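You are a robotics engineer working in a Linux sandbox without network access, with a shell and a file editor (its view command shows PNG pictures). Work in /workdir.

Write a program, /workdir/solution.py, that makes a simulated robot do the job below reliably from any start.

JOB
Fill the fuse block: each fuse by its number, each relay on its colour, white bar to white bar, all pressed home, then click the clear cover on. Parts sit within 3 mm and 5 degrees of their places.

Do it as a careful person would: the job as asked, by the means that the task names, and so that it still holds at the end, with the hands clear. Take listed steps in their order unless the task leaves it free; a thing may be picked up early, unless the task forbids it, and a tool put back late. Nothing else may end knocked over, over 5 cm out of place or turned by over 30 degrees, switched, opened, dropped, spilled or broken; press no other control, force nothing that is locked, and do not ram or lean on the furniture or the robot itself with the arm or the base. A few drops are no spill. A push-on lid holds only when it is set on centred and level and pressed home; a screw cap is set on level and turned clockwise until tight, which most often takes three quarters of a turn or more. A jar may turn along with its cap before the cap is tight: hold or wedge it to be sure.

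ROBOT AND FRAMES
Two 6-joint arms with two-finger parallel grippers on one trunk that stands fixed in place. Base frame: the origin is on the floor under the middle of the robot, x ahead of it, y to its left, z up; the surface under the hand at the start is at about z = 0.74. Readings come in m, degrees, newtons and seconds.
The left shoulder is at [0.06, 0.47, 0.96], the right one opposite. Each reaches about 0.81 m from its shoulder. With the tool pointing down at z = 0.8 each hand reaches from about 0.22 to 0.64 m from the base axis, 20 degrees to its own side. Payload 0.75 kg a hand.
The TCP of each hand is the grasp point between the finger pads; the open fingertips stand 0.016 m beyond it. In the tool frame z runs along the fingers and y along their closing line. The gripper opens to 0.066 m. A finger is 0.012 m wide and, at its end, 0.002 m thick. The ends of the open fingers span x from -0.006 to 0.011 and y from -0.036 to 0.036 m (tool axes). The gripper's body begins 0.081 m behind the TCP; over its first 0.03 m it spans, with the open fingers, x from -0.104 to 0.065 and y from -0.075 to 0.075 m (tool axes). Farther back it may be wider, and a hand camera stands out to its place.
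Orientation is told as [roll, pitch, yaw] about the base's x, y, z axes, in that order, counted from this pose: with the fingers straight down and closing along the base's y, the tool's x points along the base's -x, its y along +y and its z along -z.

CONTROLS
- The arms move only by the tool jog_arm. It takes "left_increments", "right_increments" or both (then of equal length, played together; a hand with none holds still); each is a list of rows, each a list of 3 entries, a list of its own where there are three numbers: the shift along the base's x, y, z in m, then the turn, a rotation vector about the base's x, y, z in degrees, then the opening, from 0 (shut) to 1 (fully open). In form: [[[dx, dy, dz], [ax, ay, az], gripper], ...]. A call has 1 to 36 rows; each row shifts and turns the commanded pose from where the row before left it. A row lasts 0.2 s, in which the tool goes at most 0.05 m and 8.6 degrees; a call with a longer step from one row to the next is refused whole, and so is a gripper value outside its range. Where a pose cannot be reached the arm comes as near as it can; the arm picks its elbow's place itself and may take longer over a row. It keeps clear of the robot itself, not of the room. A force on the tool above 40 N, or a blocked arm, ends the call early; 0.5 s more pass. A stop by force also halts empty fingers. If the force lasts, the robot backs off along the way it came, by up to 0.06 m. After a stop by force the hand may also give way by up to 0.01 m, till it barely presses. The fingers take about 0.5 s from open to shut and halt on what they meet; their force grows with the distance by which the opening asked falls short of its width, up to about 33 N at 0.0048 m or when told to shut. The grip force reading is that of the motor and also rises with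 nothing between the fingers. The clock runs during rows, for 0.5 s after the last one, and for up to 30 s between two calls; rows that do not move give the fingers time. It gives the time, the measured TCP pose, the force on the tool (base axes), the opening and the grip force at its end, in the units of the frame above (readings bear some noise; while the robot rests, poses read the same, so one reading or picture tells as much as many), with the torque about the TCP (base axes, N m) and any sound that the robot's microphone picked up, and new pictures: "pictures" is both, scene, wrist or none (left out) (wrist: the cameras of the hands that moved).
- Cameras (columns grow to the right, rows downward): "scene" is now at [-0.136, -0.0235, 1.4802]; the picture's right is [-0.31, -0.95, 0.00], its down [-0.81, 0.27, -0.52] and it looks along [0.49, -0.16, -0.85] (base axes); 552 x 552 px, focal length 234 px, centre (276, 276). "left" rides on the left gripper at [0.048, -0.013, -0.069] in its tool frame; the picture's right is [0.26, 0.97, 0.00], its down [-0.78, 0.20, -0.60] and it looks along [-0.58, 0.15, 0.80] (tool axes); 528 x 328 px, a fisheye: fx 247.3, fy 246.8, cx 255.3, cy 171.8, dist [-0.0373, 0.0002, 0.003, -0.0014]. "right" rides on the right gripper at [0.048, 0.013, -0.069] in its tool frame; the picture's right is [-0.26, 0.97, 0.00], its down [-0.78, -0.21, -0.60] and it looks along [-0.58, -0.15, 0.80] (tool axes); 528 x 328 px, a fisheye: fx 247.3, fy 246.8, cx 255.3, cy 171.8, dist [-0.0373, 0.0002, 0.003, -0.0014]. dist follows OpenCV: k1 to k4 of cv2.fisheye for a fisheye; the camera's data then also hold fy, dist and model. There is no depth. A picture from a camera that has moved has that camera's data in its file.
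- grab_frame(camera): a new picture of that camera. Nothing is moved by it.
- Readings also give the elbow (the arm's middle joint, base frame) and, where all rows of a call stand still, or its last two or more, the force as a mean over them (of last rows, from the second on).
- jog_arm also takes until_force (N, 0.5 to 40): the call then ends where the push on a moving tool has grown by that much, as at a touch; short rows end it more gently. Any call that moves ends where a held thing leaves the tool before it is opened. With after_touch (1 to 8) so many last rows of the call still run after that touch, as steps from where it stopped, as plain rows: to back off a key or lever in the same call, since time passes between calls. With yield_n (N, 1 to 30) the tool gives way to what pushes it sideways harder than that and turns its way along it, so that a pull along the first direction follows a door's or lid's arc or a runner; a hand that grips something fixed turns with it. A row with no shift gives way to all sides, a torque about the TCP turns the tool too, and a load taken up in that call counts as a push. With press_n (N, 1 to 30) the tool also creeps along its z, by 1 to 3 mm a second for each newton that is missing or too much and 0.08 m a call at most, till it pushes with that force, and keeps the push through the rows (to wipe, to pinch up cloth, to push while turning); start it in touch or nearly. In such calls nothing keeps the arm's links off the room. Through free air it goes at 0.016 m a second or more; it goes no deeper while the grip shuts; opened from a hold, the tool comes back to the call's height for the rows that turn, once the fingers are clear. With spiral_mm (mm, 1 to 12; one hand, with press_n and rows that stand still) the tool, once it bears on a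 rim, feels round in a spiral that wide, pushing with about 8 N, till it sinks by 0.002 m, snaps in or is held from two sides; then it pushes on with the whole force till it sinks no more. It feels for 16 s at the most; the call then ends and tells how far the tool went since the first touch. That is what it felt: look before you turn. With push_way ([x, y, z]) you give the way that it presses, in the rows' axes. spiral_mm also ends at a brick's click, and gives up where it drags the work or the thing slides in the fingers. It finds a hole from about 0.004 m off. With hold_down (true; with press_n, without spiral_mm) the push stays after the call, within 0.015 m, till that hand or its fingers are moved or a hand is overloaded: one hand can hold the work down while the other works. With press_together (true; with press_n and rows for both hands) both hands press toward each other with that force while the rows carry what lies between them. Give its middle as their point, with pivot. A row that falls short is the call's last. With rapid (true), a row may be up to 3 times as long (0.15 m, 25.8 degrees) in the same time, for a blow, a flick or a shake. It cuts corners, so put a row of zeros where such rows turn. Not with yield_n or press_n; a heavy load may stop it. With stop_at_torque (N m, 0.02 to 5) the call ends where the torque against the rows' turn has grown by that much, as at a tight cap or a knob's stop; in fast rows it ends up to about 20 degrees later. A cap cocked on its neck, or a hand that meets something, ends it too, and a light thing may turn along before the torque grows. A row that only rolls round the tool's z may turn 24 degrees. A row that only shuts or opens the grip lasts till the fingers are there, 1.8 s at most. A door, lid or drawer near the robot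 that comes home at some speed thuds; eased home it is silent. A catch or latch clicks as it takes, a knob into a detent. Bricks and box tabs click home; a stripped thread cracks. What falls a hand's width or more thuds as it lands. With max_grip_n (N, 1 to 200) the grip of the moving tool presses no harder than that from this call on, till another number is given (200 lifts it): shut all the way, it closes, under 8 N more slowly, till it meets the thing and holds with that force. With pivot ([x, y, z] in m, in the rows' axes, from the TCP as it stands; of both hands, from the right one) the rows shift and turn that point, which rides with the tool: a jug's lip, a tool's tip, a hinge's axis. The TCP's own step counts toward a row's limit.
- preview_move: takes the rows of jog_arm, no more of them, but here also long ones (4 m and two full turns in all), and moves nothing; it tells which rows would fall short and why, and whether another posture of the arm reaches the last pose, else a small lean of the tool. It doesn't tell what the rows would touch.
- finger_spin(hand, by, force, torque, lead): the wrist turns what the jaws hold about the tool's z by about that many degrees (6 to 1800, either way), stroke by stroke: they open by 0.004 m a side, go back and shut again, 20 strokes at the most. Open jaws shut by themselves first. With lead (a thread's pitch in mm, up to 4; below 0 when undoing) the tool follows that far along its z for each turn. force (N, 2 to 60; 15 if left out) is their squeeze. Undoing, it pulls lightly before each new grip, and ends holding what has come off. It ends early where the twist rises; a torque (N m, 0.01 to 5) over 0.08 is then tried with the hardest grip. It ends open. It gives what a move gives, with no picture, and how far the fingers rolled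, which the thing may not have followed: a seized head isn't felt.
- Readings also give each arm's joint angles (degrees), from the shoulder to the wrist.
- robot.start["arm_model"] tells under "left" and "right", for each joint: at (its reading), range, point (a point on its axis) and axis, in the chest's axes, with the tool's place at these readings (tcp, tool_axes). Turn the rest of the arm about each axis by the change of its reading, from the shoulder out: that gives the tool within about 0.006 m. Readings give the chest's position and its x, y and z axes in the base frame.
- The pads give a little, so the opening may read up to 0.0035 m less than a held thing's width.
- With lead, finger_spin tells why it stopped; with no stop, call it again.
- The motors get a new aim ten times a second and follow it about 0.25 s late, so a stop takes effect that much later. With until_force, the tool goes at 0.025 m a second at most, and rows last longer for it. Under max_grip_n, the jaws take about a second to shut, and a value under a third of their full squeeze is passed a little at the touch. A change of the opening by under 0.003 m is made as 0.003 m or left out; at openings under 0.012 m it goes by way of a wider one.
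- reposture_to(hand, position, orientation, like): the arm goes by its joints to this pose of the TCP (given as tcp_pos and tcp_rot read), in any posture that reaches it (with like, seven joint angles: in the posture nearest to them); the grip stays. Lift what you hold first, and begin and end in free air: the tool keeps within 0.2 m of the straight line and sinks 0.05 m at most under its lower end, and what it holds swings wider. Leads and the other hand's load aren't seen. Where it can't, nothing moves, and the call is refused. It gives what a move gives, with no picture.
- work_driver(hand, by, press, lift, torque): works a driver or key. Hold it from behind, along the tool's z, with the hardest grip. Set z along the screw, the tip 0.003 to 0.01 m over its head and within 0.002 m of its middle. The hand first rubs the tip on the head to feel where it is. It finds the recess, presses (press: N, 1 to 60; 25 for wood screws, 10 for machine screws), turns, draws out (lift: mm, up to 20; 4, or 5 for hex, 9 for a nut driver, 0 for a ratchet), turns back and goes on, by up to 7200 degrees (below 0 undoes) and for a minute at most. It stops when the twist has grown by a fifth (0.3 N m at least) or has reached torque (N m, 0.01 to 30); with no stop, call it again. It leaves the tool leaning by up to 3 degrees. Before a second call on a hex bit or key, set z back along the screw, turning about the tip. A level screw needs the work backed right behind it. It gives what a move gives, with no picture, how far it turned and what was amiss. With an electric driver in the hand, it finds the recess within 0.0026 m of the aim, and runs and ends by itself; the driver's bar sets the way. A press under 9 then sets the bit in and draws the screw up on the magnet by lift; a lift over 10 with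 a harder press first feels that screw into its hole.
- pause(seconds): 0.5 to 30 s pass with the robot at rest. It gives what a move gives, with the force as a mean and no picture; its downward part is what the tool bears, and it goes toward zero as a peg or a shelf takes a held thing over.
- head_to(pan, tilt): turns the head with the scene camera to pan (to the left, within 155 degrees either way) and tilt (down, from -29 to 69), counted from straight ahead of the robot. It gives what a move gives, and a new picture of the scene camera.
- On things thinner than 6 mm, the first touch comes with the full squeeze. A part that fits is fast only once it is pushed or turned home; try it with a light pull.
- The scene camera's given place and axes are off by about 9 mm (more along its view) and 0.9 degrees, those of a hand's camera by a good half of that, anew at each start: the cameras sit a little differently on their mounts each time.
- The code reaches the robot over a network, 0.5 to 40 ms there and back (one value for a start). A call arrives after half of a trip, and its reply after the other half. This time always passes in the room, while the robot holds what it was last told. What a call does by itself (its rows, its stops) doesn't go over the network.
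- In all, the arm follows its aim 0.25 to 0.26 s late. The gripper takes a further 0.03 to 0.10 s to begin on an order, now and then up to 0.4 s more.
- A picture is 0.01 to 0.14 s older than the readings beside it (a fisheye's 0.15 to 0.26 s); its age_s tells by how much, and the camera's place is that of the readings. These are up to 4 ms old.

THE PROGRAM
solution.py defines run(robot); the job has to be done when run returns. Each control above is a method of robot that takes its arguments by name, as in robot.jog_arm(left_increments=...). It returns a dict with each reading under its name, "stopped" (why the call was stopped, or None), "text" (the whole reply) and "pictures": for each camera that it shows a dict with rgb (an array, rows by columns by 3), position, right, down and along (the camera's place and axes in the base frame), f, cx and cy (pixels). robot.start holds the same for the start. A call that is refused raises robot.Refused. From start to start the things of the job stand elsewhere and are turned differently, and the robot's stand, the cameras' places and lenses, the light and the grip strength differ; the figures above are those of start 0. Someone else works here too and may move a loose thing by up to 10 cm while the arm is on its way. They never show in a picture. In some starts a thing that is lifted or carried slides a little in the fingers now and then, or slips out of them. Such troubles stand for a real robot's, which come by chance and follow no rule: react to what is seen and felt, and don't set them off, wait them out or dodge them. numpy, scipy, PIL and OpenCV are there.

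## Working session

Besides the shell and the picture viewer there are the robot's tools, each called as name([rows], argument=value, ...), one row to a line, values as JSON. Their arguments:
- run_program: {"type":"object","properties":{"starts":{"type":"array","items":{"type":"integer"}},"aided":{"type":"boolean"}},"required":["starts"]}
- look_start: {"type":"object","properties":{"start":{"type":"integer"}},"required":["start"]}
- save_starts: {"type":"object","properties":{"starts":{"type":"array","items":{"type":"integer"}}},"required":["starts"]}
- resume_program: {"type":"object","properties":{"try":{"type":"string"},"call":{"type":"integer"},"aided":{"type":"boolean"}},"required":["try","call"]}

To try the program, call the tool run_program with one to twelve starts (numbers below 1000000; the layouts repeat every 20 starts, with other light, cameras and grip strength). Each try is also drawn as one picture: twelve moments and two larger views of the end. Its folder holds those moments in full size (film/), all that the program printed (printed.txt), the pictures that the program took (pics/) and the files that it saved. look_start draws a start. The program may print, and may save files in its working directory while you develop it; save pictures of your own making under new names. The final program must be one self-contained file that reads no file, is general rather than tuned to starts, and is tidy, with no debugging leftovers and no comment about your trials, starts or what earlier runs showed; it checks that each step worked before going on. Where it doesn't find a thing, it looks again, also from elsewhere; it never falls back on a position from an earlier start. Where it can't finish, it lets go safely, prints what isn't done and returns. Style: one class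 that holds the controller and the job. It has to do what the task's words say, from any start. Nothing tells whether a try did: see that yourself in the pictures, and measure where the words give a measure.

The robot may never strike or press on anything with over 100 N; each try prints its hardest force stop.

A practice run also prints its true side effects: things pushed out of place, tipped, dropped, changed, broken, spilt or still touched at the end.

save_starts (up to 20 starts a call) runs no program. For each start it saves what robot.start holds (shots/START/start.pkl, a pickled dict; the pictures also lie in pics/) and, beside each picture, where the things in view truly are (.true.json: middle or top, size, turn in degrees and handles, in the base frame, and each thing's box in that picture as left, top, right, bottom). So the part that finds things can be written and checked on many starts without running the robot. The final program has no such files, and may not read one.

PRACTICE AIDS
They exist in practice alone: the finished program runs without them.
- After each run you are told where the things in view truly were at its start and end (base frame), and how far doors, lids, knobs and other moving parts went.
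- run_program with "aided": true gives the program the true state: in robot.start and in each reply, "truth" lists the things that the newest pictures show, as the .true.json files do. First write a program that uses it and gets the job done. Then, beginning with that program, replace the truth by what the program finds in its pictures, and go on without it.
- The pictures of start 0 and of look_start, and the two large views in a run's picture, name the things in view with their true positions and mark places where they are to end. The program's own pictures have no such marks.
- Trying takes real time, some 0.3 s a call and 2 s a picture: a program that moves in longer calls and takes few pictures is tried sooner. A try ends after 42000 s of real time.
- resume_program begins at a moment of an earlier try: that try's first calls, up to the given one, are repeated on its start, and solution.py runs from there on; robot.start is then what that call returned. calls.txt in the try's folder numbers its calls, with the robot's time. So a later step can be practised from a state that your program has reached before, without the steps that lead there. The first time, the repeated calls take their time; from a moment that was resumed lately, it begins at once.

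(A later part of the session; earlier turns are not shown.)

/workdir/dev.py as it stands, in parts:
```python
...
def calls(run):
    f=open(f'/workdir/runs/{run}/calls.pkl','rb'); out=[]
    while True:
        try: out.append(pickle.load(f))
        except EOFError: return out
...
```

View /workdir/v/m.png

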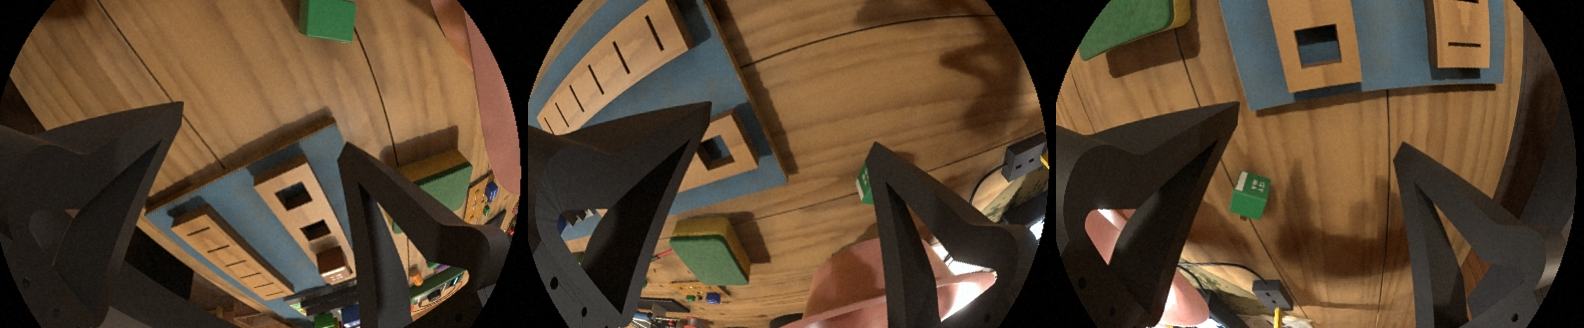

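```bash
cd /workdir; for r in 161 163 179; do echo == $r; grep -n -B9 "!!" runs/033_start$r/log.txt | grep -v "bear.* 6 [356]\|bear.* 11 " | cut -d- -f2- | cut -c1-150 | grep -v "^-$" | tail -22; done
```

```text
== 161
   bear 174 20  [ 1.5  0.2 -1.1] [ 0.2 -0.3 -0.1] F [ 1. -0. 21.] 
   bear 175 0  [ 1.2  0.6 -1.3] [ 0.3 -0.2 -0.1] F [-0. -2.  5.] 
inspect 177 t=286 blue fuse
   found blue fuse [350. 265. 743.] lead 0.42 err [ 6.9  2.  -0.2] tilt 95/88
  plan blue fuse [350. 265. 743.] lead 0.42 err [ 6.9  2.  -0.2] tilt 95/88 l direct c4.7 lean5 sz29+15 roll0 bite7
pick 184 t=305 blue fuse
   refit 186 pick sc 0.89 [ 0.1 -0.1 -0.5] [-0.2 -0.   0. ] err [ 7.2  2.3 -0.3] tilt 95/88 was [ 6.9  2.  -0.2] t 95/88
   feed 194 n4 [-0.2 -1.1 -4. ] [ 0.1 -0.1  0.1]
   take 195 [ -0.9  -0.2 -46.3] [-0.3  0.3 -0.6] w 43.8 F [-0.8  1.  -6. ]
104:!! 195 RuntimeError('the fingers met something on their way')
   refit 549 check_seats sc 0.60 [0.3 0.1 0.4] [ 0.2 -2.3 -0. ] err [10.3  0.1  0.1] tilt 2/1 was [10.2  0.6 -0.4] t 0/1
   refit 549 check_seats sc 0.57 [ 0.2 -0.2  0. ] [-0.  -2.2  0.1] err [10.7  0.2 -0.3] tilt 2/0 was [10.9  0.6 -0.4] t 0/0
   refit 549 check_seats sc 0.58 [ 0.1 -0.1  0.8] [-1.6  0.3 -0.1] err [ 8.9  1.  -0.4] tilt 2/1 was [ 9.2  1.1 -1.2] t 0/1
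   refit 549 check_seats sc 0.51 [ 0.1 -0.1  0.6] [-0.8 -0.5 -0.2] err [ 9.1  0.9 -0.6] tilt 1/0 was [ 9.3  1.1 -1.2] t 0/0
   refit 549 check_seats sc 0.58 [ 0.4 -0.1  1.2] [-1.6  0.4  0.4] err [9.  0.7 0. ] tilt 2/1 was [ 9.3  1.1 -1.2] t 0/1
   refit 549 check_seats sc 0.53 [ 0.6 -0.2  0.5] [-2.7  0.4  0.4] err [10.   0.5 -0.7] tilt 3/1 was [10.4  1.1 -1.2] t 0/1
close_cover 549 t=853
   cover 558 sc 0.58 [0.7 0.2 0.1] [ 0.6 -0.  -0.7] err [11.8  1.  -0.9] yaw 91.3/-89.0
   cover 560 sc 0.22 [-1.4 -0.3  0. ] [-0.  -0.   0.4] err [-8.8 21.6 -0.9] yaw 91.7/-89.0
305:!! 560 RuntimeError('the cover is not where it was')
== 163
   bear 415 22  [ 2.5  0.2 11.5] [ 0.4 -0.5 -0.2] F [-4. -3. 24.] 
   bear 416 32  [ 2.5  0.2 11.4] [ 0.4 -0.5 -0.3] F [ 2.  0. 34.] 
216:!! 417 RuntimeError('the blue relay did not find its socket')
   bear 438 22  [ 2.3 -0.6 11.4] [ 0.3 -0.2  0.1] F [ 7.  6. 27.] 
   bear 439 32  [ 2.3 -0.6 11.4] [ 0.3 -0.2  0.1] F [ 0.  1. 35.] 
234:!! 440 RuntimeError('the blue relay did not find its socket')
   bear 654 22  [-0.1 -1.1 10.6] [ 0.1 -0.  -0.1] F [ 3.  2. 27.] 
   bear 655 32  [-0.1 -1.1 10.5] [ 0.1 -0.  -0.1] F [ 2.  0. 35.] 
354:!! 656 RuntimeError('the brown relay did not find its socket')
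== 179
   bear 459 22  [ 0.   1.1 11.7] [ 0.3 -0.2 -0.5] F [-2. -3. 26.] 
   bear 460 32  [ 0.1  0.9 11.5] [ 0.3 -0.2 -0.4] F [ 4.  4. 36.] 
232:!! 461 RuntimeError('the grey relay did not find its socket')
```

```bash
cd /workdir && for r in 164 167 172; do echo == $r; grep -B5 "!!" runs/033_start$r/log.txt | cut -c1-170 | grep -v "^--$"; done; echo == 176; grep -B3 -A2 "!!\|reach" runs/033_start176/log.txt | cut -c1-230 | head -30; echo == 173; grep -B5 -A3 "force" runs/033_start173/log.txt | cut -c1-200; echo == 162; grep "reach" runs/033_start162/log.txt | head -2 | cut -c1-300
```

```text
== 164
  plan brown relay [427.  20. 766.] lead 0.30 err [4.6 8.1 0.1] tilt 90/90 l direct c3.6 lean15 sz28+13 roll15 bite21
pick 618 t=1016 brown relay
   refit 620 pick sc 0.51 [-0.1  0.1  0.4] [-1.8 -0.2  0. ] err [4.2 8.  0.1] tilt 90/90 was [4.6 8.1 0.1] t 90/90
   feed 629 n6 [-1.  -0.7 -0.1] [ 0.1 -0.1 -0. ]
   take 632 [  0.1  -1.7 -50.1] [ 0.3  0.1 -0. ] w 41.2 F [  9.8 -11.5  -3.5]
!! 632 RuntimeError('the fingers did not shut on the right thing')
  plan brown relay [427.  18. 766.] lead 0.35 err [4.6 7.7 0. ] tilt 90/90 l direct c7.6 lean15 sz28+13 roll15 bite21
pick 641 t=1050 brown relay
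   refit 643 pick sc 0.54 [-0.1 -0.   0.4] [-1.  -0.2  0. ] err [ 4.2  7.6 -0. ] tilt 90/90 was [4.6 7.7 0. ] t 90/90
   feed 653 n6 [0.1 0.5 0.5] [-0.2 -0.1 -0. ]
   take 656 [  0.2   0.5 -49.9] [-0.3  0.2  0. ] w 40.9 F [ 6.4 -8.6 -3.9]
!! 656 RuntimeError('the fingers did not shut on the right thing')
== 167
close_cover 790 t=1206
   cover 798 sc 0.54 [0.6 0.8 3.1] [ 0.6 -0.3 -0.9] err [-0.4 -0.9 -2.3] yaw 89.1/-91.0
   cover 800 sc 0.27 [-0.9  0.9  0.1] [-0.   0.   1.5] err [-47.3  18.2  -2.2] yaw 90.6/-89.0
   feed 806 n4 [0.2 1.4 0. ] [-0.  -0.2 -0. ]
   take 809 [  0.6  -0.2 -51.3] [ 0.2 -0.1  0.4] w 33.9 F [-0.6  1.  -5.7]
!! 809 RuntimeError('the fingers did not shut on the right thing')
== 172
   refit 590 check_hold sc 0.23 [-0.2 -0.1 -0.8] [0.  0.1 0. ] err [ 3.9 -1.2 -0.5] tilt 89/90 was [ 4.6 -0.7 -0.3] t 89/90
hand_over 590 t=901
   refit 591 check_hold sc 0.30 [ 0.2 -0.1 -1.1] [ 0.1 -0.   0.1] err [ 3.7 -1.3  0.4] tilt 89/90 was [ 4.7 -0.9  0.2] t 89/90
   refit 594 check_hold sc 0.41 [-0.1  0.  -0.6] [0. 0. 0.] err [ 2.9 -0.5  0.2] tilt 44/45 was [ 2.8 -0.9  0.7] t 44/45
   refit 601 hand_over sc 0.35 [ 0.5 -0.4 -0.5] [-0.4 -0.1  0.7] err [ 2.5 -1.4  0.2] tilt 44/45 was [ 2.  -2.1  0.2] t 44/45
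!! 602 RuntimeError('the right hand does not see the brown relay')
== 176
   feed 52 n3 [0.5 0.8 0.4] [-0.3  0.2  0.1]
   refit 54 check_hold sc 0.54 [ 0.  -0.2 -0. ] [-0. -0.  0.] err [-3.7 -0.2 -0.5] tilt 100/102 was [-3.7 -0.3 -0.4] t 100/102
lay 54 t=119 left
   [55] left hand out of reach, approached as far as the arm can: row 2 (row 2: the arm can't take that pose from this posture; short by 0.006 m and 0.0 degrees)
!! 55 RuntimeError('the left arm does not reach there')
lay 57 t=123 left
   refit 59 check_hold sc 0.21 [-0.2 -0.   0.4] [-0.  -0.1  0. ] err [-6.1  0.3 -1.9] tilt 90/92 was [-6.1  0.6 -1.7] t 90/92
--
lay 258 t=436 left
   refit 260 check_hold sc 0.87 [0.7 0.1 0.1] [ 0. -0. -0.] err [-5.  -0.5 -1.2] tilt 90/91 was [-5.  -0.4 -0.4] t 90/91
   feed 263 n2 [1.2 1.1 0.3] [-0.2  0.4 -0.1]
   [265] left hand out of reach, approached as far as the arm can: row 3 (row 3: the arm would meet the robot's body; short by 0.006 m and 0.0 degrees)
!! 265 RuntimeError('the left arm does not reach there')
  plan yellow fuse [293.  15. 776.] lead 0.24 err [-6.4  1.2 -1.1] tilt 0/0 r direct c1.2 lean0 sz8+15 roll0 bite11
pick 268 t=449 yellow fuse
--
   bear 659 28  [ 0.7  0.9 -1.9] [ 0.2 -0.1  0.2] F [ 1.  1. 24.] CLICK
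   bear 660 20  [ 0.8  0.9 -1.9] [ 0.2 -0.1  0.2] F [ 5.  3. 24.] 
   bear 661 0  [ 0.7  0.7 -1.5] [ 0.1 -0.1  0.2] F [-0. -1.  4.] 
!! 663 RuntimeError('not found: blue fuse')
survey 665 t=1027
   found blue fuse [340. 319. 744.] lead 0.13 err [-6.4  2.1  0.1] tilt 90/88
== 173
   bear 842 14  [-0.2 -1.   4.8] [ 0.  -0.   0.1] F [-2. -3. 17.] 
   bear 843 18  [-0.2 -1.   4.6] [ 0.  -0.  -0.1] F [ 1.  0. 21.] 
   bear 844 23  [-0.  -1.   3.9] [ 0.  -0.1 -0.2] F [-2. -2. 26.] 
   bear 845 28  [-0.  -1.   3.7] [ 0.  -0.1 -0.2] F [-0. -1. 30.] 
   bear 846 34  [ 0.3 -0.9  0.9] [ 0.1 -0.2 -0.2] F [ 4.  1. 35.] 
   [847] stopped in row 3 (right hand): the force on the tool passed its limit at 40 N (the readings are from after the stop); the commanded pose is now the measured one
   bear 847 42  [ 0.1 -0.6  0.4] [ 0.1 -0.2 -0.2] F [-2. -1.  0.] CLICK
   bear 848 20  [ 0.3 -0.6 -0.1] [ 0.1 -0.1 -0.2] F [-2. -2. 17.] 
   bear 849 0  [ 0.2 -0.5  0.1] [ 0.1 -0.1 -0.2] F [ 1. -1.  0.] 
== 162
   [589] right hand out of reach, approached as far as the arm can: row 16 (row 16: the arm would meet the robot's body; short by 0.008 m and 2.0 degrees)
   [841] right hand out of reach, approached as far as the arm can: row 16 (row 16: the arm would meet the robot's body; short by 0.008 m and 2.0 degrees)
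```

```bash
cd /workdir && for r in 163 179; do echo == $r; grep -E "^insert|bars|!!|^pick|check_hold|block" runs/033_start$r/log.txt | grep -B7 -A5 "!!" | cut -c1-140 | grep -v "^--$" | head -36; done; python3 - <<'EOF'
import dev
for run,rng in (('033_start164',(629,630,653,654)),):
    C=dev.calls(run)
    for n in rng: print(n,C[n-1][2]['left_grip_width'],C[n-1][2]['left_gripper_force'])
EOF
```

```text
== 163
   refit 381 check_hold sc 0.86 [ 0.  -0.3  0.3] [ 0.1 -0.  -0. ] err [ 2.7 -4.9  0.5] tilt 45/45 was [ 2.7 -4.9  0.1] t 45/45
insert 398 t=634
   refit 400 check_hold sc 0.90 [-1.6  0.3  2.4] [ 0.  -1.5 -0. ] err [ 3.8 -3.3 -1.7] tilt 2/2 was [ 3.6 -4.7 -4.1] t 1/2
   block [ 0.6  0.6 -0. ] [ 0.  -0.  -0.4] share 0.57
   refit 402 check_hold sc 0.86 [-0.1  0.   0.1] [ 0.  -0.2  0. ] err [ 3.1 -2.2 -1.4] tilt 1/1 was [ 3.1 -2.3 -1.5] t 1/1
   block [ 0.   0.1 -0. ] [0.  0.  0.1] share 0.59
   bars [149. -98. -98. -96.]
!! 417 RuntimeError('the blue relay did not find its socket')
insert 420 t=680
   refit 422 check_hold sc 0.94 [0.1 0.  0.3] [-0.  -0.4 -0. ] err [ 3.4 -2.7 -1.9] tilt 0/1 was [ 3.3 -2.6 -2.1] t 0/1
   block [-0.1  0.3 -0. ] [0.  0.  0.1] share 0.59
   refit 424 check_hold sc 0.90 [ 0.1 -0.1  0.1] [-0.  -0.4 -0. ] err [ 3.6 -2.7 -1.3] tilt 0/0 was [ 3.7 -2.5 -1.4] t 0/0
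   block [ 0.1  0.1 -0.1] [0.  0.  0.1] share 0.54
   bars [109. -98. -98. -96.]
!! 440 RuntimeError('the blue relay did not find its socket')
insert 443 t=723
   refit 445 check_hold sc 0.93 [-0.   0.1 -0. ] [-0.  -0.5 -0. ] err [ 4.2 -2.7 -1.4] tilt 0/0 was [ 4.2 -2.6 -1.4] t 0/0
   block [ 0.1  0.1 -0. ] [0.  0.  0.1] share 0.58
   refit 447 check_hold sc 0.97 [-0.   0.  -0.1] [-0.  -0.4 -0. ] err [ 2.9 -2.4 -1.7] tilt 0/0 was [ 2.9 -2.4 -1.7] t 0/0
   block [-0.1 -0.1 -0. ] [ 0. -0. -0.] share 0.57
   refit 618 check_hold sc 0.71 [0.5 0.5 1.2] [-1.3  0.1 -0.2] err [ 3.2 -4.9  1.7] tilt 46/44 was [ 3.8 -3.8  1.1] t 45/44
insert 635 t=1030
   refit 637 check_hold sc 0.92 [-1.5  0.2  1. ] [ 0.1 -1.3  0.1] err [ 2.7 -3.2 -2.3] tilt 2/2 was [ 2.4 -4.6 -3.3] t 1/2
   block [ 0.4 -0.5 -0. ] [0. 0. 0.] share 0.51
   refit 639 check_hold sc 0.86 [-0.   0.   0.1] [ 0.  -0.2 -0. ] err [ 2.8 -2.4 -2.4] tilt 1/2 was [ 2.8 -2.4 -2.4] t 1/2
   block [ 0.1 -0.1  0. ] [0. 0. 0.] share 0.49
   bars [149. -77. -98. -98.]
!! 656 RuntimeError('the brown relay did not find its socket')
insert 659 t=1078
   refit 661 check_hold sc 0.93 [0.  0.1 0.2] [-0.  -0.4 -0. ] err [ 3.2 -2.4 -2.8] tilt 0/0 was [ 3.1 -2.3 -3. ] t 0/0
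   block [0.1 0.  0. ] [ 0.  0. -0.] share 0.53
   refit 663 check_hold sc 0.93 [0. 0. 0.] [ 0.  -0.4 -0. ] err [ 2.8 -2.  -2.9] tilt 0/0 was [ 2.8 -2.  -3. ] t 0/0
   block [-0.1 -0.  -0. ] [0. 0. 0.] share 0.46
== 179
   refit 423 check_hold sc 0.83 [-0.3  0.   0. ] [ 0.  -0.1  0. ] err [ 1.6 -1.9 -0.8] tilt 45/47 was [ 1.7 -1.7 -0.6] t 45/47
insert 441 t=658
   refit 443 check_hold sc 0.57 [ 1.4  2.7 -1.8] [ 0.2 -0.1 -0.3] err [ 0.1 -1.4  0.4] tilt 0/1 was [1.5 1.2 2.2] t 0/1
   block [ 0.2  0.1 -0. ] [ 0. -0.  0.] share 0.58
   refit 445 check_hold sc 0.59 [-0.4 -0.3 -0.7] [0.2 0.  0. ] err [ 0.4 -0.8 -0.1] tilt 0/1 was [ 0.  -1.1  0.6] t 0/1
   block [-0.2 -0.  -0. ] [ 0. -0.  0.] share 0.54
   bars [-15. -11. -29. -93.]
!! 461 RuntimeError('the grey relay did not find its socket')
insert 464 t=706
   refit 466 check_hold sc 0.55 [-0.2 -0.1 -0.7] [-0. -0.  0.] err [ 1.2 -1.6 -1.3] tilt 0/0 was [ 1.4 -1.8 -0.6] t 0/0
   block [-0.2  0.   0. ] [ 0. -0. -0.] share 0.62
   refit 468 check_hold sc 0.62 [-0.4 -0.2 -0.3] [ 0.2 -0.   0.1] err [ 1.4 -0.7 -0.8] tilt 0/1 was [ 1.6 -1.1 -0.5] t 0/1
   block [0.1 0.1 0. ] [ 0.  -0.   0.2] share 0.55
629 0.0409 0.1
630 0.0409 0.1
653 0.0409 0.0
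654 0.0409 0.0
```

```bash
cd /workdir && wc -l src/*.py && cat build.sh && cat driver.py && cat ed.py && grep -n "decoy" src/*.py
```

```text
  216 src/1_geometry.py
   90 src/2_things.py
  295 src/3_vision.py
  249 src/4_parts.py
  399 src/5_control.py
  574 src/6_job.py
    4 src/7_end.py
 1827 total
#!/bin/sh
cd /workdir && cat src/*.py > job.py
import sys; sys.path.insert(0,'/workdir')
import trial
def run(robot):
    trial.go(robot)
"""dev helper: small edits of src files"""
class F:
    def __init__(s,name):
        import glob; s.p=name if str(name).endswith('.py') else glob.glob(f'/workdir/src/{name}_*.py')[0]; s.t=open(s.p).read()
    def sub(s,a,b):
        assert s.t.count(a)==1,(s.t.count(a),a); s.t=s.t.replace(a,b); return s
    def between(s,a,b,new):
        i=s.t.index(a); j=s.t.index(b,i) if b else len(s.t); s.t=s.t[:i]+new+s.t[j:]; return s
    def save(s): open(s.p,'w').write(s.t)
src/5_control.py:352:                                 pose=None, lead=0, seated=False, checked=False, decoys=[], failed=[])
src/5_control.py:392:                score -= .3 * any(length(T[:3, 3] - p) < .015 for p in part.decoys)
src/6_job.py:12:            part.decoys.append(centre)
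```

```bash
cd /workdir && cat src/6_job.py | sed -n 1,330p
```

```text
    def inspect(self, part):
        """Finds a part anew in close views from several sides of its last known place."""
        centre, back, views = part.pose[:3, 3], inverse(self.place['board']), []
        hand = min(SIDE, key=lambda h: length(shoulder(h) - centre))
        (x, y, _), home = carry(back, centre) / MM, back[:3, :3] @ (shoulder(hand) - centre)
        for sides in ((-100, 0, 100), (160, 50, -50)):
            views += self.sweep({hand: [(x, y, np.arctan2(home[1], home[0]) / DEG + side, 28, 165) for side in sides]})
            self.find_parts(views, [part], centre)
            if part.pose is not None and part.lead > .1 and length(part.pose[:3, 3] - centre) < .04:
                return
        if part.pose is None:
            part.decoys.append(centre)
            raise RuntimeError(f'the {part.name} is not where it was')

    def follow_block(self, views, sideways, least):
        """Corrects the block's place from views of it, if it has moved by no more than some millimetres."""
        self.loosen('block', sideways, .1, .7 * sideways)
        if self.calibrate(views, ['block'], (6, 4, 3, 2, 2))['block'] < least:
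            self.surveyed = False
            raise RuntimeError('the fuse block is not where it was')

    def on_board(self, T):
        return carry(inverse(self.place['board']), T[:3, 3])

    # ------------------------------------------------------------------------------------------------------- planning

    def obstacles(self, part, centre):
        """What a hand may meet near a point; the fingertips may come right down to the board and the table."""
        return [b for b in moved(shift(-2 * MM * Z), self.floor()) + self.solids(part) if gap(centre, [b]) < .13]

    def strain(self, hand, T, width, obstacles):
        """How awkward a tool pose near things is; infinite where the hand does not fit or reach."""
        points = carry(T, hand_points(width))
        room, body = gap(points, obstacles), len(GRIPPER_BODY)
        room = min(room[:-body].min(), room[-body:].min() - 5 * MM)
        if room < 1.2 * MM:
            return np.inf
        leeway = min(self.leeway(hand, at, hand_points(width)) for at in (T, T @ LAST_LOOK, shift(HOVER * Z) @ T))
        if leeway < 4 * DEG:
            return np.inf
        return (max(0, 3 - room / MM) + (leeway < 12 * DEG) + angle(-T[:3, 2], Z) / DEG / 25
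                + max(0, -gap(points, moved(self.place['board'], [BEYOND])).min()) / .012)

    def grasps(self, part, hand, at, choices):
        """Those of some grasps that a hand can take on a part at a pose, with their openings and costs."""
        found, obstacles = [], self.obstacles(part, at[:3, 3])
        for grasp in choices:
            if -at[2, :3] @ grasp.tool[:3, 2] > np.cos(MOST_LEAN) and not (grasp.roll and at[2, 2] > .98):
                T = at @ grasp.tool
                again = sum(h == hand and length(untwist(inverse(T) @ F) * [50, 50, 50, 1, 1, 1]) < .5
                            for h, F in part.failed)
                for spare, cost in ((.013, 0),) if grasp.roll else ((.015, 0), (.009, .8), (.005, 2.8)):
                    cost += grasp.cost + 4 * again + self.strain(hand, T, grasp.size + spare, obstacles)
                    if cost < np.inf:
                        found.append(Record(**{**vars(grasp), 'cost': cost}, hand=hand, opening=grasp.size + spare))
        return found

    def resting_places(self, part):
        """Free, flat places where the part could lie on its x face, best first."""
        board, shape, found = self.place['board'], SHAPE[part.kind], []
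        ground, others = [TABLE, BOARD] + RACKS, moved(inverse(board), self.solids(part)[len(RACKS):])
        spots = lattice(range(-490, -100, 15), (-48, -24, -1, 24, 48), [0]).reshape(-1, 1, 3) * MM
        for yaw in range(0, 360, 30):
            R = spin(Z * yaw * DEG) @ spin(Y * 90 * DEG)
            body = CORNERS * shape.half
            under = spots + np.vstack([body, shape.pin_edges.at, body + CORNERS * 5 * MM, body + CORNERS * .018]) @ R.T
            level = np.max([np.where((np.abs(under - b.pose[:3, 3]) < b.half)[..., :2].all(-1),
                                     b.pose[2, 3] + b.half[2], -1) for b in ground], 0)
            under[..., 2] = level[:, :1] + shape.half[0]
            for spot, heights, room in zip(spots[:, 0], level, gap(under[:, :-8], others).min(1)):
                flat = np.ptp(heights[:8]) < MM and heights[:-8].max() < heights[0] + MM
                if flat and room > .008 and (heights[0] < .01 or spot[1] < 0):
                    T = board @ pose(R, spot + (heights[0] + shape.half[0]) * Z)
                    cost = 2 * (np.ptp(heights) > MM) + max(0, .035 - room) / .008
                    cost += length((spot + .41 * X) * [4, 16, 0])
                    cost += sum(4 * (length(T[:3, 3] - p) < .035) for p in self.bad_places)
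                    found.append(Record(pose=T, cost=cost))
        return sorted(found, key=lambda place: place.cost)

    def plan_laying(self, part, hand, hold, places, anyhow=False):
        """The cost, the tool's pose and the part's pose at rest, for laying it where the left hand can take it."""
        best, shape = (np.inf, None, None), SHAPE[part.kind]
        opening = np.ptp(carry(hold, shape.points)[:, 1]) + .009
        for turn, fall in topples(part.kind, hold, anyhow):
            lean = angle((hold @ turn)[:3, 0], Z) - fall
            for place in places:
                if place.cost + (fall / 8 + lean / 25) / DEG + .3 >= best[0]:
                    break
                flat = place.pose @ inverse(turn)
                T = flat @ inverse(hold)
                T = pose(spin(unit(np.cross(T[:3, 2], -Z)) * fall), flat[:3, 3]) @ shift(-flat[:3, 3]) @ T
                if joints(hand, T) is None:
                    continue
                lowest = min(carry(T @ hold, shape.points)[:, 2].min(),
                             carry(T, finger_points(opening, [0]))[..., 2].min() + MM)
                T = shift(Z * (flat[2, 3] - shape.half[0] - lowest + .5 * MM)) @ T
                cost = place.cost + fall / 8 / DEG + self.strain(hand, T, opening, self.obstacles(part, flat[:3, 3]))
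                if cost < best[0] and (anyhow or any(g.cost < 7 for g in self.grasps(
                        part, 'left', place.pose, DIRECT_GRASPS[part.kind, 'left']))):
                    best = cost, T, flat
        return best

    def plan(self, part):
        """The best grasp on a part: one that leads on to its socket, or else one to lay it down anew."""
        options = [g for hand in SIDE for g in self.grasps(part, hand, part.pose, DIRECT_GRASPS[part.kind, hand])]
        if min((g.cost for g in options), default=np.inf) > 8:
            places = self.resting_places(part)
            for hand in SIDE:
                ways = []
                for grasp in self.grasps(part, hand, part.pose, [g for g in GRASPS[part.kind] if g.serves != hand]):
                    hold = between_pads(inverse(grasp.tool), SHAPE[part.kind].points)
                    ways += [(grasp.cost + fall / 8 / DEG, hold, grasp) for _, fall in topples(part.kind, hold)]
                for least, hold, grasp in sorted(ways, key=lambda way: way[0])[:16]:
                    if all(least + 5.5 < g.cost for g in options):
                        cost = grasp.cost + 5 + self.plan_laying(part, hand, hold, places)[0]
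                        options.append(Record(**{**vars(grasp), 'cost': cost}))
        return min((g for g in options if g.cost < np.inf), key=lambda g: g.cost + 2 * (g.hand == 'left'), default=None)

    def plan_drag(self, part):
        """A hand, the pose at which its fingertips rest on a part, and a way to more room or off a prop; or None."""
        shape, centre = SHAPE[part.kind], part.pose[:3, 3]
        obstacles, outline = self.obstacles(part, centre), carry(part.pose, np.vstack([shape.edges.at, shape.points]))
        k, best = (np.abs(part.pose[2, :3]) / shape.half).argmax(), (np.inf, None)
        top, slope = centre + Z * shape.half[k] / abs(part.pose[2, k]), part.pose[:3, k] * np.sign(part.pose[2, k])
        touches = [(hand, pose(R, top - R @ (TIP - np.sign(R[2, 0].round(2)) * 5 * MM * X)))
                   for hand in SIDE for yaw in range(0, 360, 20) for lean in (-40, -30, 0, 30, 40)
                   for R in [spin(Z * yaw * DEG) @ spin(Y * lean * DEG) @ DOWN]]
        touches = sorted(((self.strain(hand, T, DRAG_WIDTH, obstacles), hand, T) for hand, T in touches),
                         key=lambda touch: touch[0])
        for yaw, far in lattice(range(0, 360, 15), (.04, .065)).reshape(-1, 2):
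            way = self.place['board'][:3, :3] @ spin(Z * yaw * DEG) @ X * far
            room = min(gap(outline + t * way, obstacles).min() for t in (.15, .3, .5, .75, 1))
            if room < min(gap(outline, obstacles).min(), 0) - MM or gap(centre + way, self.floor()) > .03:
                continue
            ease = min((g.cost for hand in SIDE
                        for g in self.grasps(part, hand, shift(way) @ part.pose, GRASPS[part.kind][::5])), default=20)
            for cost, hand, T in touches[:6]:
                cost += ease - room / MM + 20 * far - 40 * slope @ unit(way)
                cost += self.strain(hand, shift(way) @ T, DRAG_WIDTH, obstacles)
                if cost < best[0]:
                    best = cost, (hand, T, way)
        return best[1]

    # ------------------------------------------------------------------------------------------------------- handling

    def take(self, hand, T, size, bite):
        """Brings the open fingers from a little way back to a pose and shuts them on a thing of some size."""
        opening, near = OPEN * self.grip[hand], T @ shift(-(bite + 4 * MM) * Z)
        self.glide(hand, T @ shift(-HOVER * Z))
        self.glide(hand, near)
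        self.settle(hand, near, 1.2 * MM)
        trouble = 'the fingers met something on their way'
        if self.feed(hand, T, T[:3, 2]) < 4 * MM:
            self.fingers(hand, 0)
            if self.grips(hand, size):
                return
            trouble = 'the fingers did not shut on the right thing'
            self.fingers(hand, opening)
        self.glide(hand, T @ shift(-HOVER * Z))
        raise RuntimeError(trouble)

    def grips(self, hand, size):
        return -3.7 * MM < self.width(hand) - size < 1.5 * MM

    def note_hold(self, hand, part, size, direct, views):
        """Notes how a hand holds a part that it has just seen in some views."""
        shape = SHAPE[part.kind]
        self.held[hand] = Record(part=part, name=part.name, size=size, spare=SPARE, points=shape.points,
                                 boxes=shape.boxes, direct=direct, tries=0,
                                 hold=between_pads(inverse(self.tool(hand)) @ part.pose, shape.points),
                                 bars=bar_evidence(views, part.pose) + [.15, 0, 0, 0])

    def check_grip(self, hand):
        held = self.held[hand]
        if held and not self.grips(hand, held.size):
            self.held[hand], self.surveyed = None, self.surveyed and not held.part
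            raise RuntimeError(f'the {held.name} has slipped from the {hand} hand')

    def check_hold(self, hand, bar=False):
        """Looks where the part lies between the fingers now, and if asked where its bar is; gives the view."""
        held, view = self.held[hand], self.look(hand)
        self.check_grip(hand)
        tool = view.eye @ inverse(self.mount[hand])
        T, score = refit([view], held.part, tool @ held.hold, tool[:3, 1], (1.2, .3, .3, .5), [])
        if score > .48:
            held.hold = inverse(tool) @ T
        held.bars += bar * bar_evidence([view], tool @ held.hold)
        return view

    def drag(self, part, hand, T, way):
        """Rests the fingertips on a part and draws it a little way over the ground."""
        self.park(OTHER[hand])
        self.grip[hand] = DRAG_WIDTH / OPEN
        self.travel(hand, T @ shift(-HOVER * Z))
        self.glide(hand, shift(4 * MM * Z) @ T)
        self.settle(hand, shift(4 * MM * Z) @ T, 1.2 * MM)
        for far in (0, *np.arange(0, length(way) + 8 * MM, 7 * MM)):
            self.bear(hand, shift(unit(way) * far) @ T, 6)
            gone = (self.tool(hand) - T)[:3, 3] * [1, 1, 0]
            if length(unit(way) * far - gone) > .017:
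                break
        self.glide(hand, shift(HOVER * Z) @ self.tool(hand))
        part.pose = shift(gone) @ part.pose

    def lift(self, hand):
        """Lifts what the fingers have just shut on; a part that is wedged in a rack is wiggled out."""
        start = self.tool(hand)
        for _ in range(5):
            if self.feed(hand, shift(Z * (self.tool(hand)[2, 3] - start[2, 3] + .013)) @ start, Z) < 4 * MM:
                return self.glide(hand, shift(HOVER * Z) @ start, step=6 * MM)
            self.surveyed = self.held[hand].direct = False
            self.bear(hand, start, -20, WIGGLE)
        self.bear(hand, start, 0)
        self.release(hand)
        raise RuntimeError('the part is stuck')

    def pick(self, part, grasp):
        hand, T = grasp.hand, part.pose @ grasp.tool
        self.park(OTHER[hand])
        self.grip[hand] = grasp.opening / OPEN
        part.failed.append((hand, T))
        self.travel(hand, T @ LAST_LOOK)
        views = [self.look(hand)]
        seen, score = refit(views, part, part.pose, Z, (2, .3, .5, 3), self.solids(part))
        if score < .3:
            raise RuntimeError(f'the {part.name} is not where it was')
        part.pose = seen
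        self.take(hand, seen @ grasp.tool, grasp.size, grasp.bite)
        self.note_hold(hand, part, grasp.size, grasp.serves == hand, views)
        off = inverse(self.socket(part)) @ seen
        if self.held[hand].direct and length(off[:2, 3]) < 3 * MM and off[2, 3] < 8 * MM and off[2, 2] > .98:
            self.seat_part(hand, shift(-off[2, 3] * Z) @ self.tool(hand), again=True)
        else:
            self.lift(hand)
            part.pose = None
            self.check_hold(hand, bar=True)
            part.failed.pop()

    def release(self, hand):
        """Opens the fingers a little, draws them back and feels whether the thing has stayed behind."""
        held = self.held[hand]
        self.fingers(hand, held.size + held.spare)
        self.held[hand] = None
        self.glide(hand, self.tool(hand) @ shift(-HOVER * Z), step=6 * MM)
        self.fingers(hand, 0)
        if self.grips(hand, held.size):
            self.held[hand], held.spare = held, held.spare + .01
            raise RuntimeError(f'the {held.name} has stayed in the {hand} hand')

    def put_down(self, hand, T):
        self.glide(hand, shift(8 * MM * Z) @ T)
        self.settle(hand, shift(8 * MM * Z) @ T, 2 * MM)
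        self.feed(hand, T, -Z)
        self.release(hand)

    def lay(self, hand):
        """Lays the part in a hand flat at a free place, if may be where the left hand can take it from the side."""
        held, part = self.held[hand], self.held[hand].part
        self.park(OTHER[hand])
        places = self.resting_places(part)
        for look in (True, False):
            _, T, flat = self.plan_laying(part, hand, held.hold, places)
            if T is None:
                _, T, flat = self.plan_laying(part, hand, held.hold, places, anyhow=True)
            if T is None:
                raise RuntimeError(f'there is no place to lay the {part.name} down')
            self.bad_places.append(flat[:3, 3])
            self.travel(hand, shift(.035 * Z) @ T)
            self.bad_places.pop()
            if look:
                before = held.hold
                self.check_hold(hand)
                if length(untwist(inverse(before) @ held.hold) * [1, 1, 1, .025, .025, .025]) < 2 * MM:
                    break
        self.bad_places.append(flat[:3, 3])
        self.put_down(hand, T)
        self.bad_places.pop()
        part.pose = flat

    def hand_over(self):
        """The right hand takes the part from the top while the left holds it from the side."""
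        held, part = self.held['left'], self.held['left'].part
        half = SHAPE[part.kind].half
        self.check_hold('left', bar=True)
        turn = max(QUARTER_TURNS, key=lambda t: (held.hold @ t)[2, 0])
        meeting = MEETING @ inverse(turn)
        self.travel('left', meeting @ inverse(held.hold))
        self.check_hold('left')
        part.pose = self.tool('left') @ held.hold
        grasp, size = turn @ FROM_THE_TOP, 2 * half @ np.abs(turn[:3, 0])
        self.grip['right'] = (size + .013) / OPEN
        try:
            self.travel('right', part.pose @ grasp @ shift(-2 * HOVER * Z))
            views = []
            for aside in ((.045, 0), (-.015, -.035), (-.008, 0)):
                self.glide('right', part.pose @ grasp @ shift([*aside, -HOVER]))
                views.append(self.look('right'))
            part.pose, score = refit(views, part, part.pose, meeting[:3, :3] @ turn[:3, 1], (3, 3, .7, 1), [], True)
            if score < .35:
                raise RuntimeError(f'the right hand does not see the {part.name}')
            self.take('right', part.pose @ grasp, size, half[2])
            self.note_hold('right', part, size, True, views)
            self.fingers('left', held.size + .016)
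            self.held['left'] = None
        finally:
            part.pose = None
            self.glide('right', self.tool('right') @ shift(-1.5 * HOVER * Z))
        self.park('left')

    def bear(self, hand, home, force, swings=()):
        """Presses straight down over a pose, through the joints' give, while the wrist goes through some swings.

        Gives the tool's height over that pose, and whether something clicked.
        """
        T = shift(Z * (self.tool(hand)[2, 3] - home[2, 3])) @ home
        q = self.solve(hand, T)
        screws, way = chain(hand, q)[1], (self.solve(hand, shift(-np.copysign(.01, force) * Z) @ T) - q) / (.1 * DEG)
        q = q - self.offset[hand] - force * (screws[:3] + np.cross(screws[3:].T, T[:3, 3]).T)[2] / JOINT_STIFFNESS
        self.send(hand, [self.lead(hand, q + swing, way) for swing in [0, *swings, 0]], still=1)
        heard = ' '.join(line for line in self.reply['text'].split('\n') if 'heard' in line)
        return self.tool(hand)[2, 3] - home[2, 3], 'snap' in heard or 'click' in heard

    def feel_in(self, hand, home, depth):
        """Sets the held thing on the rim of its place, some depth above home, and feels round till it sinks in.

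        Gives whether it went in, and whether it has clicked already. A thing that has slid down in the fingers touches
        early and may be in although the hand is still high; only its click tells that.
        """
        T = shift(Z * (depth + 3 * MM)) @ home
        early = self.feed(hand, T, -Z)
```

```bash
cd /workdir && cat src/6_job.py | sed -n 330,580p; cat src/7_end.py
```

```text
        early = self.feed(hand, T, -Z)
        if early < 1.5 * MM:
            self.settle(hand, T, .8 * MM)
            self.glide(hand, shift(Z * (depth - MM)) @ home, step=1.5 * MM)
        if early < .01:
            presses = [(6, ()), (11, ())] + [p for size in (3.5, 5, 6.5) for p in ((6, size * SPIRAL), (11, ()))]
            for force, swings in presses + [(22, ()), (32, ())]:
                height, clicked = self.bear(hand, home, force, swings)
                if clicked or height < depth - 4.5 * MM and force < 20:
                    return True, clicked
        self.glide(hand, shift(Z * (depth + .04)) @ home, step=6 * MM)
        return False, False

    def press_home(self, hand, home, clicked, again):
        """Presses ever harder till the held thing clicks, then lets it go; gives whether it is home.

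        A thing that is pressed again may have clicked before: it is home if it is right down under a firm push.
        """
        for force in (14, 18, 23, 28, 34, 42):
            if not clicked:
                height, clicked = self.bear(hand, home, force)
                if height < -6 * MM and not clicked:
                    self.surveyed = False
                    raise RuntimeError('there is no socket under the hand')
                clicked = clicked or again and force > 40 and height < 1.5 * MM
        self.bear(hand, home, 20)
        self.bear(hand, home, 0)
        self.release(hand)
        return clicked

    def placing(self, held, at):
        """The right tool's pose with the held thing at a pose; all but a relay go there either way round."""
        turns = [QUARTER_TURNS[held.bars.argmax()]] if held.part and held.part.kind == 'relay' else QUARTER_TURNS[::2]
        return min((at @ inverse(held.hold @ turn) for turn in turns), key=lambda T: abs(self.solve('right', T)[5]))

    def seat(self, held):
        return self.placing(held, self.socket(held.part) if held.part else self.place['block'] @ shift(COVER_SEAT * Z))

    def seat_part(self, hand, home, clicked=False, again=False):
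        part = self.held[hand].part
        part.pose = None
        part.seated = self.press_home(hand, home, clicked, again)
        part.checked, part.pose = part.seated and again, self.socket(part)
        if not part.seated:
            part.failed.append((None, None))
            raise RuntimeError(f'the {part.name} did not click home')

    def insert(self):
        """Feels the part in the right hand into its socket and presses it home."""
        hand, held = 'right', self.held['right']
        part, pins = held.part, SHAPE[held.part.kind].pin_length
        self.park('left')
        self.travel(hand, shift(Z * (pins + .04)) @ self.seat(held))
        self.follow_block([self.check_hold(hand)], .7, .18)
        self.glide(hand, shift(Z * (pins + .01)) @ self.seat(held))
        self.follow_block([self.check_hold(hand)], .5, 0)
        entered, clicked = self.feel_in(hand, self.seat(held), pins)
        if not entered:
            held.bars[held.bars.argmax()] -= .4
            raise RuntimeError(f'the {part.name} did not find its socket')
        self.seat_part(hand, self.seat(held), clicked)

    def check_seats(self):
        """Looks whether every part sits level and right down in its socket."""
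        views = self.sweep({'right': BLOCK_LOOKS}, self.on_board(self.place['block']))
        self.follow_block(views, 1, .2)
        for part in self.parts:
            if not part.checked:
                T, score = refit(views, part, self.socket(part), Z, (1, 3, 2, 2), self.solids(part)[len(RACKS):])
                off = untwist(inverse(self.socket(part)) @ T)
                part.seated = part.checked = score > .4 and length(off[:3]) < 2.2 * MM and length(off[3:]) < 4 * DEG
                if not part.seated:
                    print(f'The {part.name} does not look seated.')
                    part.failed.append((None, None))

    def fit_cover(self, views, poses, axis, spreads, reaches):
        """The best of some poses of the cover once they are fitted to its edges, and its score."""
        R, p, edges = np.array(poses)[:, :3, :3], np.array(poses)[:, :3, 3], by_edges(COVER_EDGES, None, self.solids())
        R, p, score = fit(views, R, p, stiffness(axis @ R, *spreads), reaches, edges)
        return pose(R[score.argmax()], p[score.argmax()]), score.max()

    def find_cover(self):
        """Looks for the cover on the board beside the block, then on the block and further afield."""
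        views, best, least = [], None, .42
        for x, y in ((.22, 0), self.on_board(self.place['block'])[:2], (.12, 0), (.24, .12), (-.12, 0)):
            views += self.sweep({'right': COVER_LOOKS}, np.array([x, y, COVER_HEIGHT]))
            about = self.place['board'] @ shift([x, y, .066])
            poses = views and scan_cover(*edge_cloud(views, about, (.19, .13, .06), self.solids()))
            if poses:
                T, score = self.fit_cover(views, poses, Z, (6, 5, 5, 3), (6, 5, 4, 3, 2, 2))
                if score > least:
                    best, least = T, score
            if least > .5:
                break
        if best is None:
            raise RuntimeError('the cover is not found')
        return best

    def take_cover(self, hand):
        cover, size = self.find_cover(), 2 * COVER[1].half[1]
        grasps = [gripping(-Z, side * Y, 3 * MM * Z) for side in (-1, 1)]
        grasp = min(grasps, key=lambda g: min(self.strain(hand, cover @ g, size + .02, []), 9)
                    + abs(self.solve(hand, cover @ g)[5]))
        self.grip[hand] = (size + .02) / OPEN
        self.travel(hand, cover @ grasp @ LAST_LOOK)
        cover, score = self.fit_cover([self.look(hand)], [cover], Z, (1.5, .2, .1, 1), (5, 4, 3, 2, 2))
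        if score < .25:
            raise RuntimeError('the cover is not where it was')
        if not self.cover_away:
            self.cover_stand = inverse(self.place['board']) @ cover
        self.take(hand, cover @ grasp, size, .013)
        points, self.cover_away = carry(COVER[0].pose, CORNERS * COVER[0].half), True
        self.held[hand] = Record(part=None, name='cover', size=size, spare=SPARE, points=points, boxes=COVER,
                                 hold=between_pads(inverse(self.tool(hand)) @ cover, points))
        return self.held[hand]

    def close_cover(self):
        """Takes the cover by its handle, lines it up with the block, carries it over and clicks it on."""
        hand = 'right'
        held = self.take_cover(hand)
        off = untwist(inverse(self.seat(held)) @ self.tool(hand))
        again, clicked = length(off[:2]) < 4 * MM and abs(off[2]) < 8 * MM and length(off[3:]) < 8 * DEG, False
        if not again:
            over = self.lift_to_safety(hand, self.seat(held))
            self.travel(hand, pose(over[:3, :3], [*self.tool(hand)[:2, 3], over[2, 3]]))
            self.check_grip(hand)
            self.glide(hand, over, step=.02)
            self.check_grip(hand)
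            self.glide(hand, shift(.05 * Z) @ self.seat(held))
            view = self.look(hand)
            self.check_grip(hand)
            tool = view.eye @ inverse(self.mount[hand])
            T, score = self.fit_cover([view], [tool @ held.hold], tool[:3, 1], (1.5, .3, .3, 3), (8, 6, 4, 3, 2))
            if score > .42:
                held.hold = inverse(tool) @ T
            entered, clicked = self.feel_in(hand, self.seat(held), .014)
            if not entered:
                self.surveyed = False
                raise RuntimeError('the cover did not go over the block')
        if not self.press_home(hand, self.seat(held), clicked, again):
            raise RuntimeError('the cover did not click home')
        home = self.place['block'] @ shift(COVER_SEAT * Z)
        views = self.sweep({hand: COVER_LOOKS}, self.on_board(home))
        T, score = self.fit_cover(views, [home], Z, (1.5, 1.5, .7, .7), (6, 5, 4, 3, 2, 2))
        off = untwist(inverse(home) @ T)
        self.covered = again or score > .35 and length(off[:3]) < 4 * MM and length(off[3:]) < 3 * DEG
        if not self.covered:
            raise RuntimeError('the cover does not look seated')

    def put_away(self, hand):
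        """Lays down the part in a hand, or puts the cover back where it stood."""
        if self.held[hand].part:
            self.lay(hand)
        else:
            T = self.placing(self.held[hand], self.place['board'] @ self.cover_stand)
            self.travel(hand, shift(.02 * Z) @ T)
            self.check_grip(hand)
            self.put_down(hand, T)
            self.cover_away = False

    # --------------------------------------------------------------------------------------------------------- the job

    def go_on_with(self, hand):
        """Takes what a hand holds one stage nearer to its socket."""
        held = self.held[hand]
        held.tries += 1
        if held.tries > 3:
            held.part.failed.append((None, None))
        if not held.direct or held.tries > 3:
            self.lay(hand)
        elif hand == 'left':
            self.hand_over()
        else:
            self.insert()

    def fetch(self, part):
        if part.failed or part.pose[2, 2] < .999:
            self.inspect(part)
        grasp = self.plan(part)
        drag = (grasp is None or grasp.cost > 9 and len(part.failed) % 3 == 2) and self.plan_drag(part)
        if grasp and not drag:
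            return self.pick(part, grasp)
        part.failed.append((None, None))
        if not drag:
            raise RuntimeError(f'the {part.name} cannot be grasped as it lies')
        self.drag(part, *drag)

    def step(self):
        """Does what comes next."""
        for hand in SIDE:
            self.check_grip(hand)
        hand = next((hand for hand in SIDE if self.held[hand]), None)
        left = sorted((part for part in self.parts if not part.seated), key=lambda part: len(part.failed) // 2)
        known = [part for part in left if part.pose is not None]
        if hand and not self.held[hand].part:
            self.put_away(hand)
        elif not self.surveyed:
            self.survey()
        elif hand:
            self.go_on_with(hand)
        elif known:
            self.fetch(known[0])
        elif left:
            self.surveyed = False
            raise RuntimeError('not found: ' + ', '.join(part.name for part in left))
        elif not all(part.checked for part in self.parts):
            self.check_seats()
        else:
            self.close_cover()

    def recover(self):
        """Lifts both hands clear and makes their aims known again."""
        for hand in SIDE:
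            rise = self.lift_to_safety(hand, self.tool(hand))[2, 3] - self.tool(hand)[2, 3]
            if rise > 0:
                with suppress(RuntimeError):
                    self.send(hand, [shift(Z * (rise + .005)) @ self.aim[hand]])
            self.reposture(hand, self.told(hand))

    def attempt(self, action, *arguments):
        """Runs an action, and frees the arms if it fails; gives whether it worked."""
        try:
            action(*arguments)
            return True
        except (RuntimeError, ValueError, self.robot.Refused) as trouble:
            print(f'Setback: {trouble}.')
            self.setbacks += 1
            if action != self.recover:
                self.attempt(self.recover)
            return False

    def run(self):
        for hand in SIDE:
            self.attempt(self.reposture, hand, PARKED[hand])
        for _ in range(MOST_STEPS):
            if self.covered or self.setbacks >= MOST_SETBACKS:
                break
            self.attempt(self.step)
        for hand in SIDE:
            for action in (self.put_away, self.put_away, self.release):
                if self.held[hand]:
                    self.attempt(action, hand)
            self.attempt(self.park, hand)
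        undone = [part.name for part in self.parts if not part.seated] if self.parts else ['fuses and relays']
        print('The block is filled and covered.' if self.covered else 'Not in place: ' + ', '.join(undone + ['cover']))


def run(robot):
    FuseBlockJob(robot).run()
```

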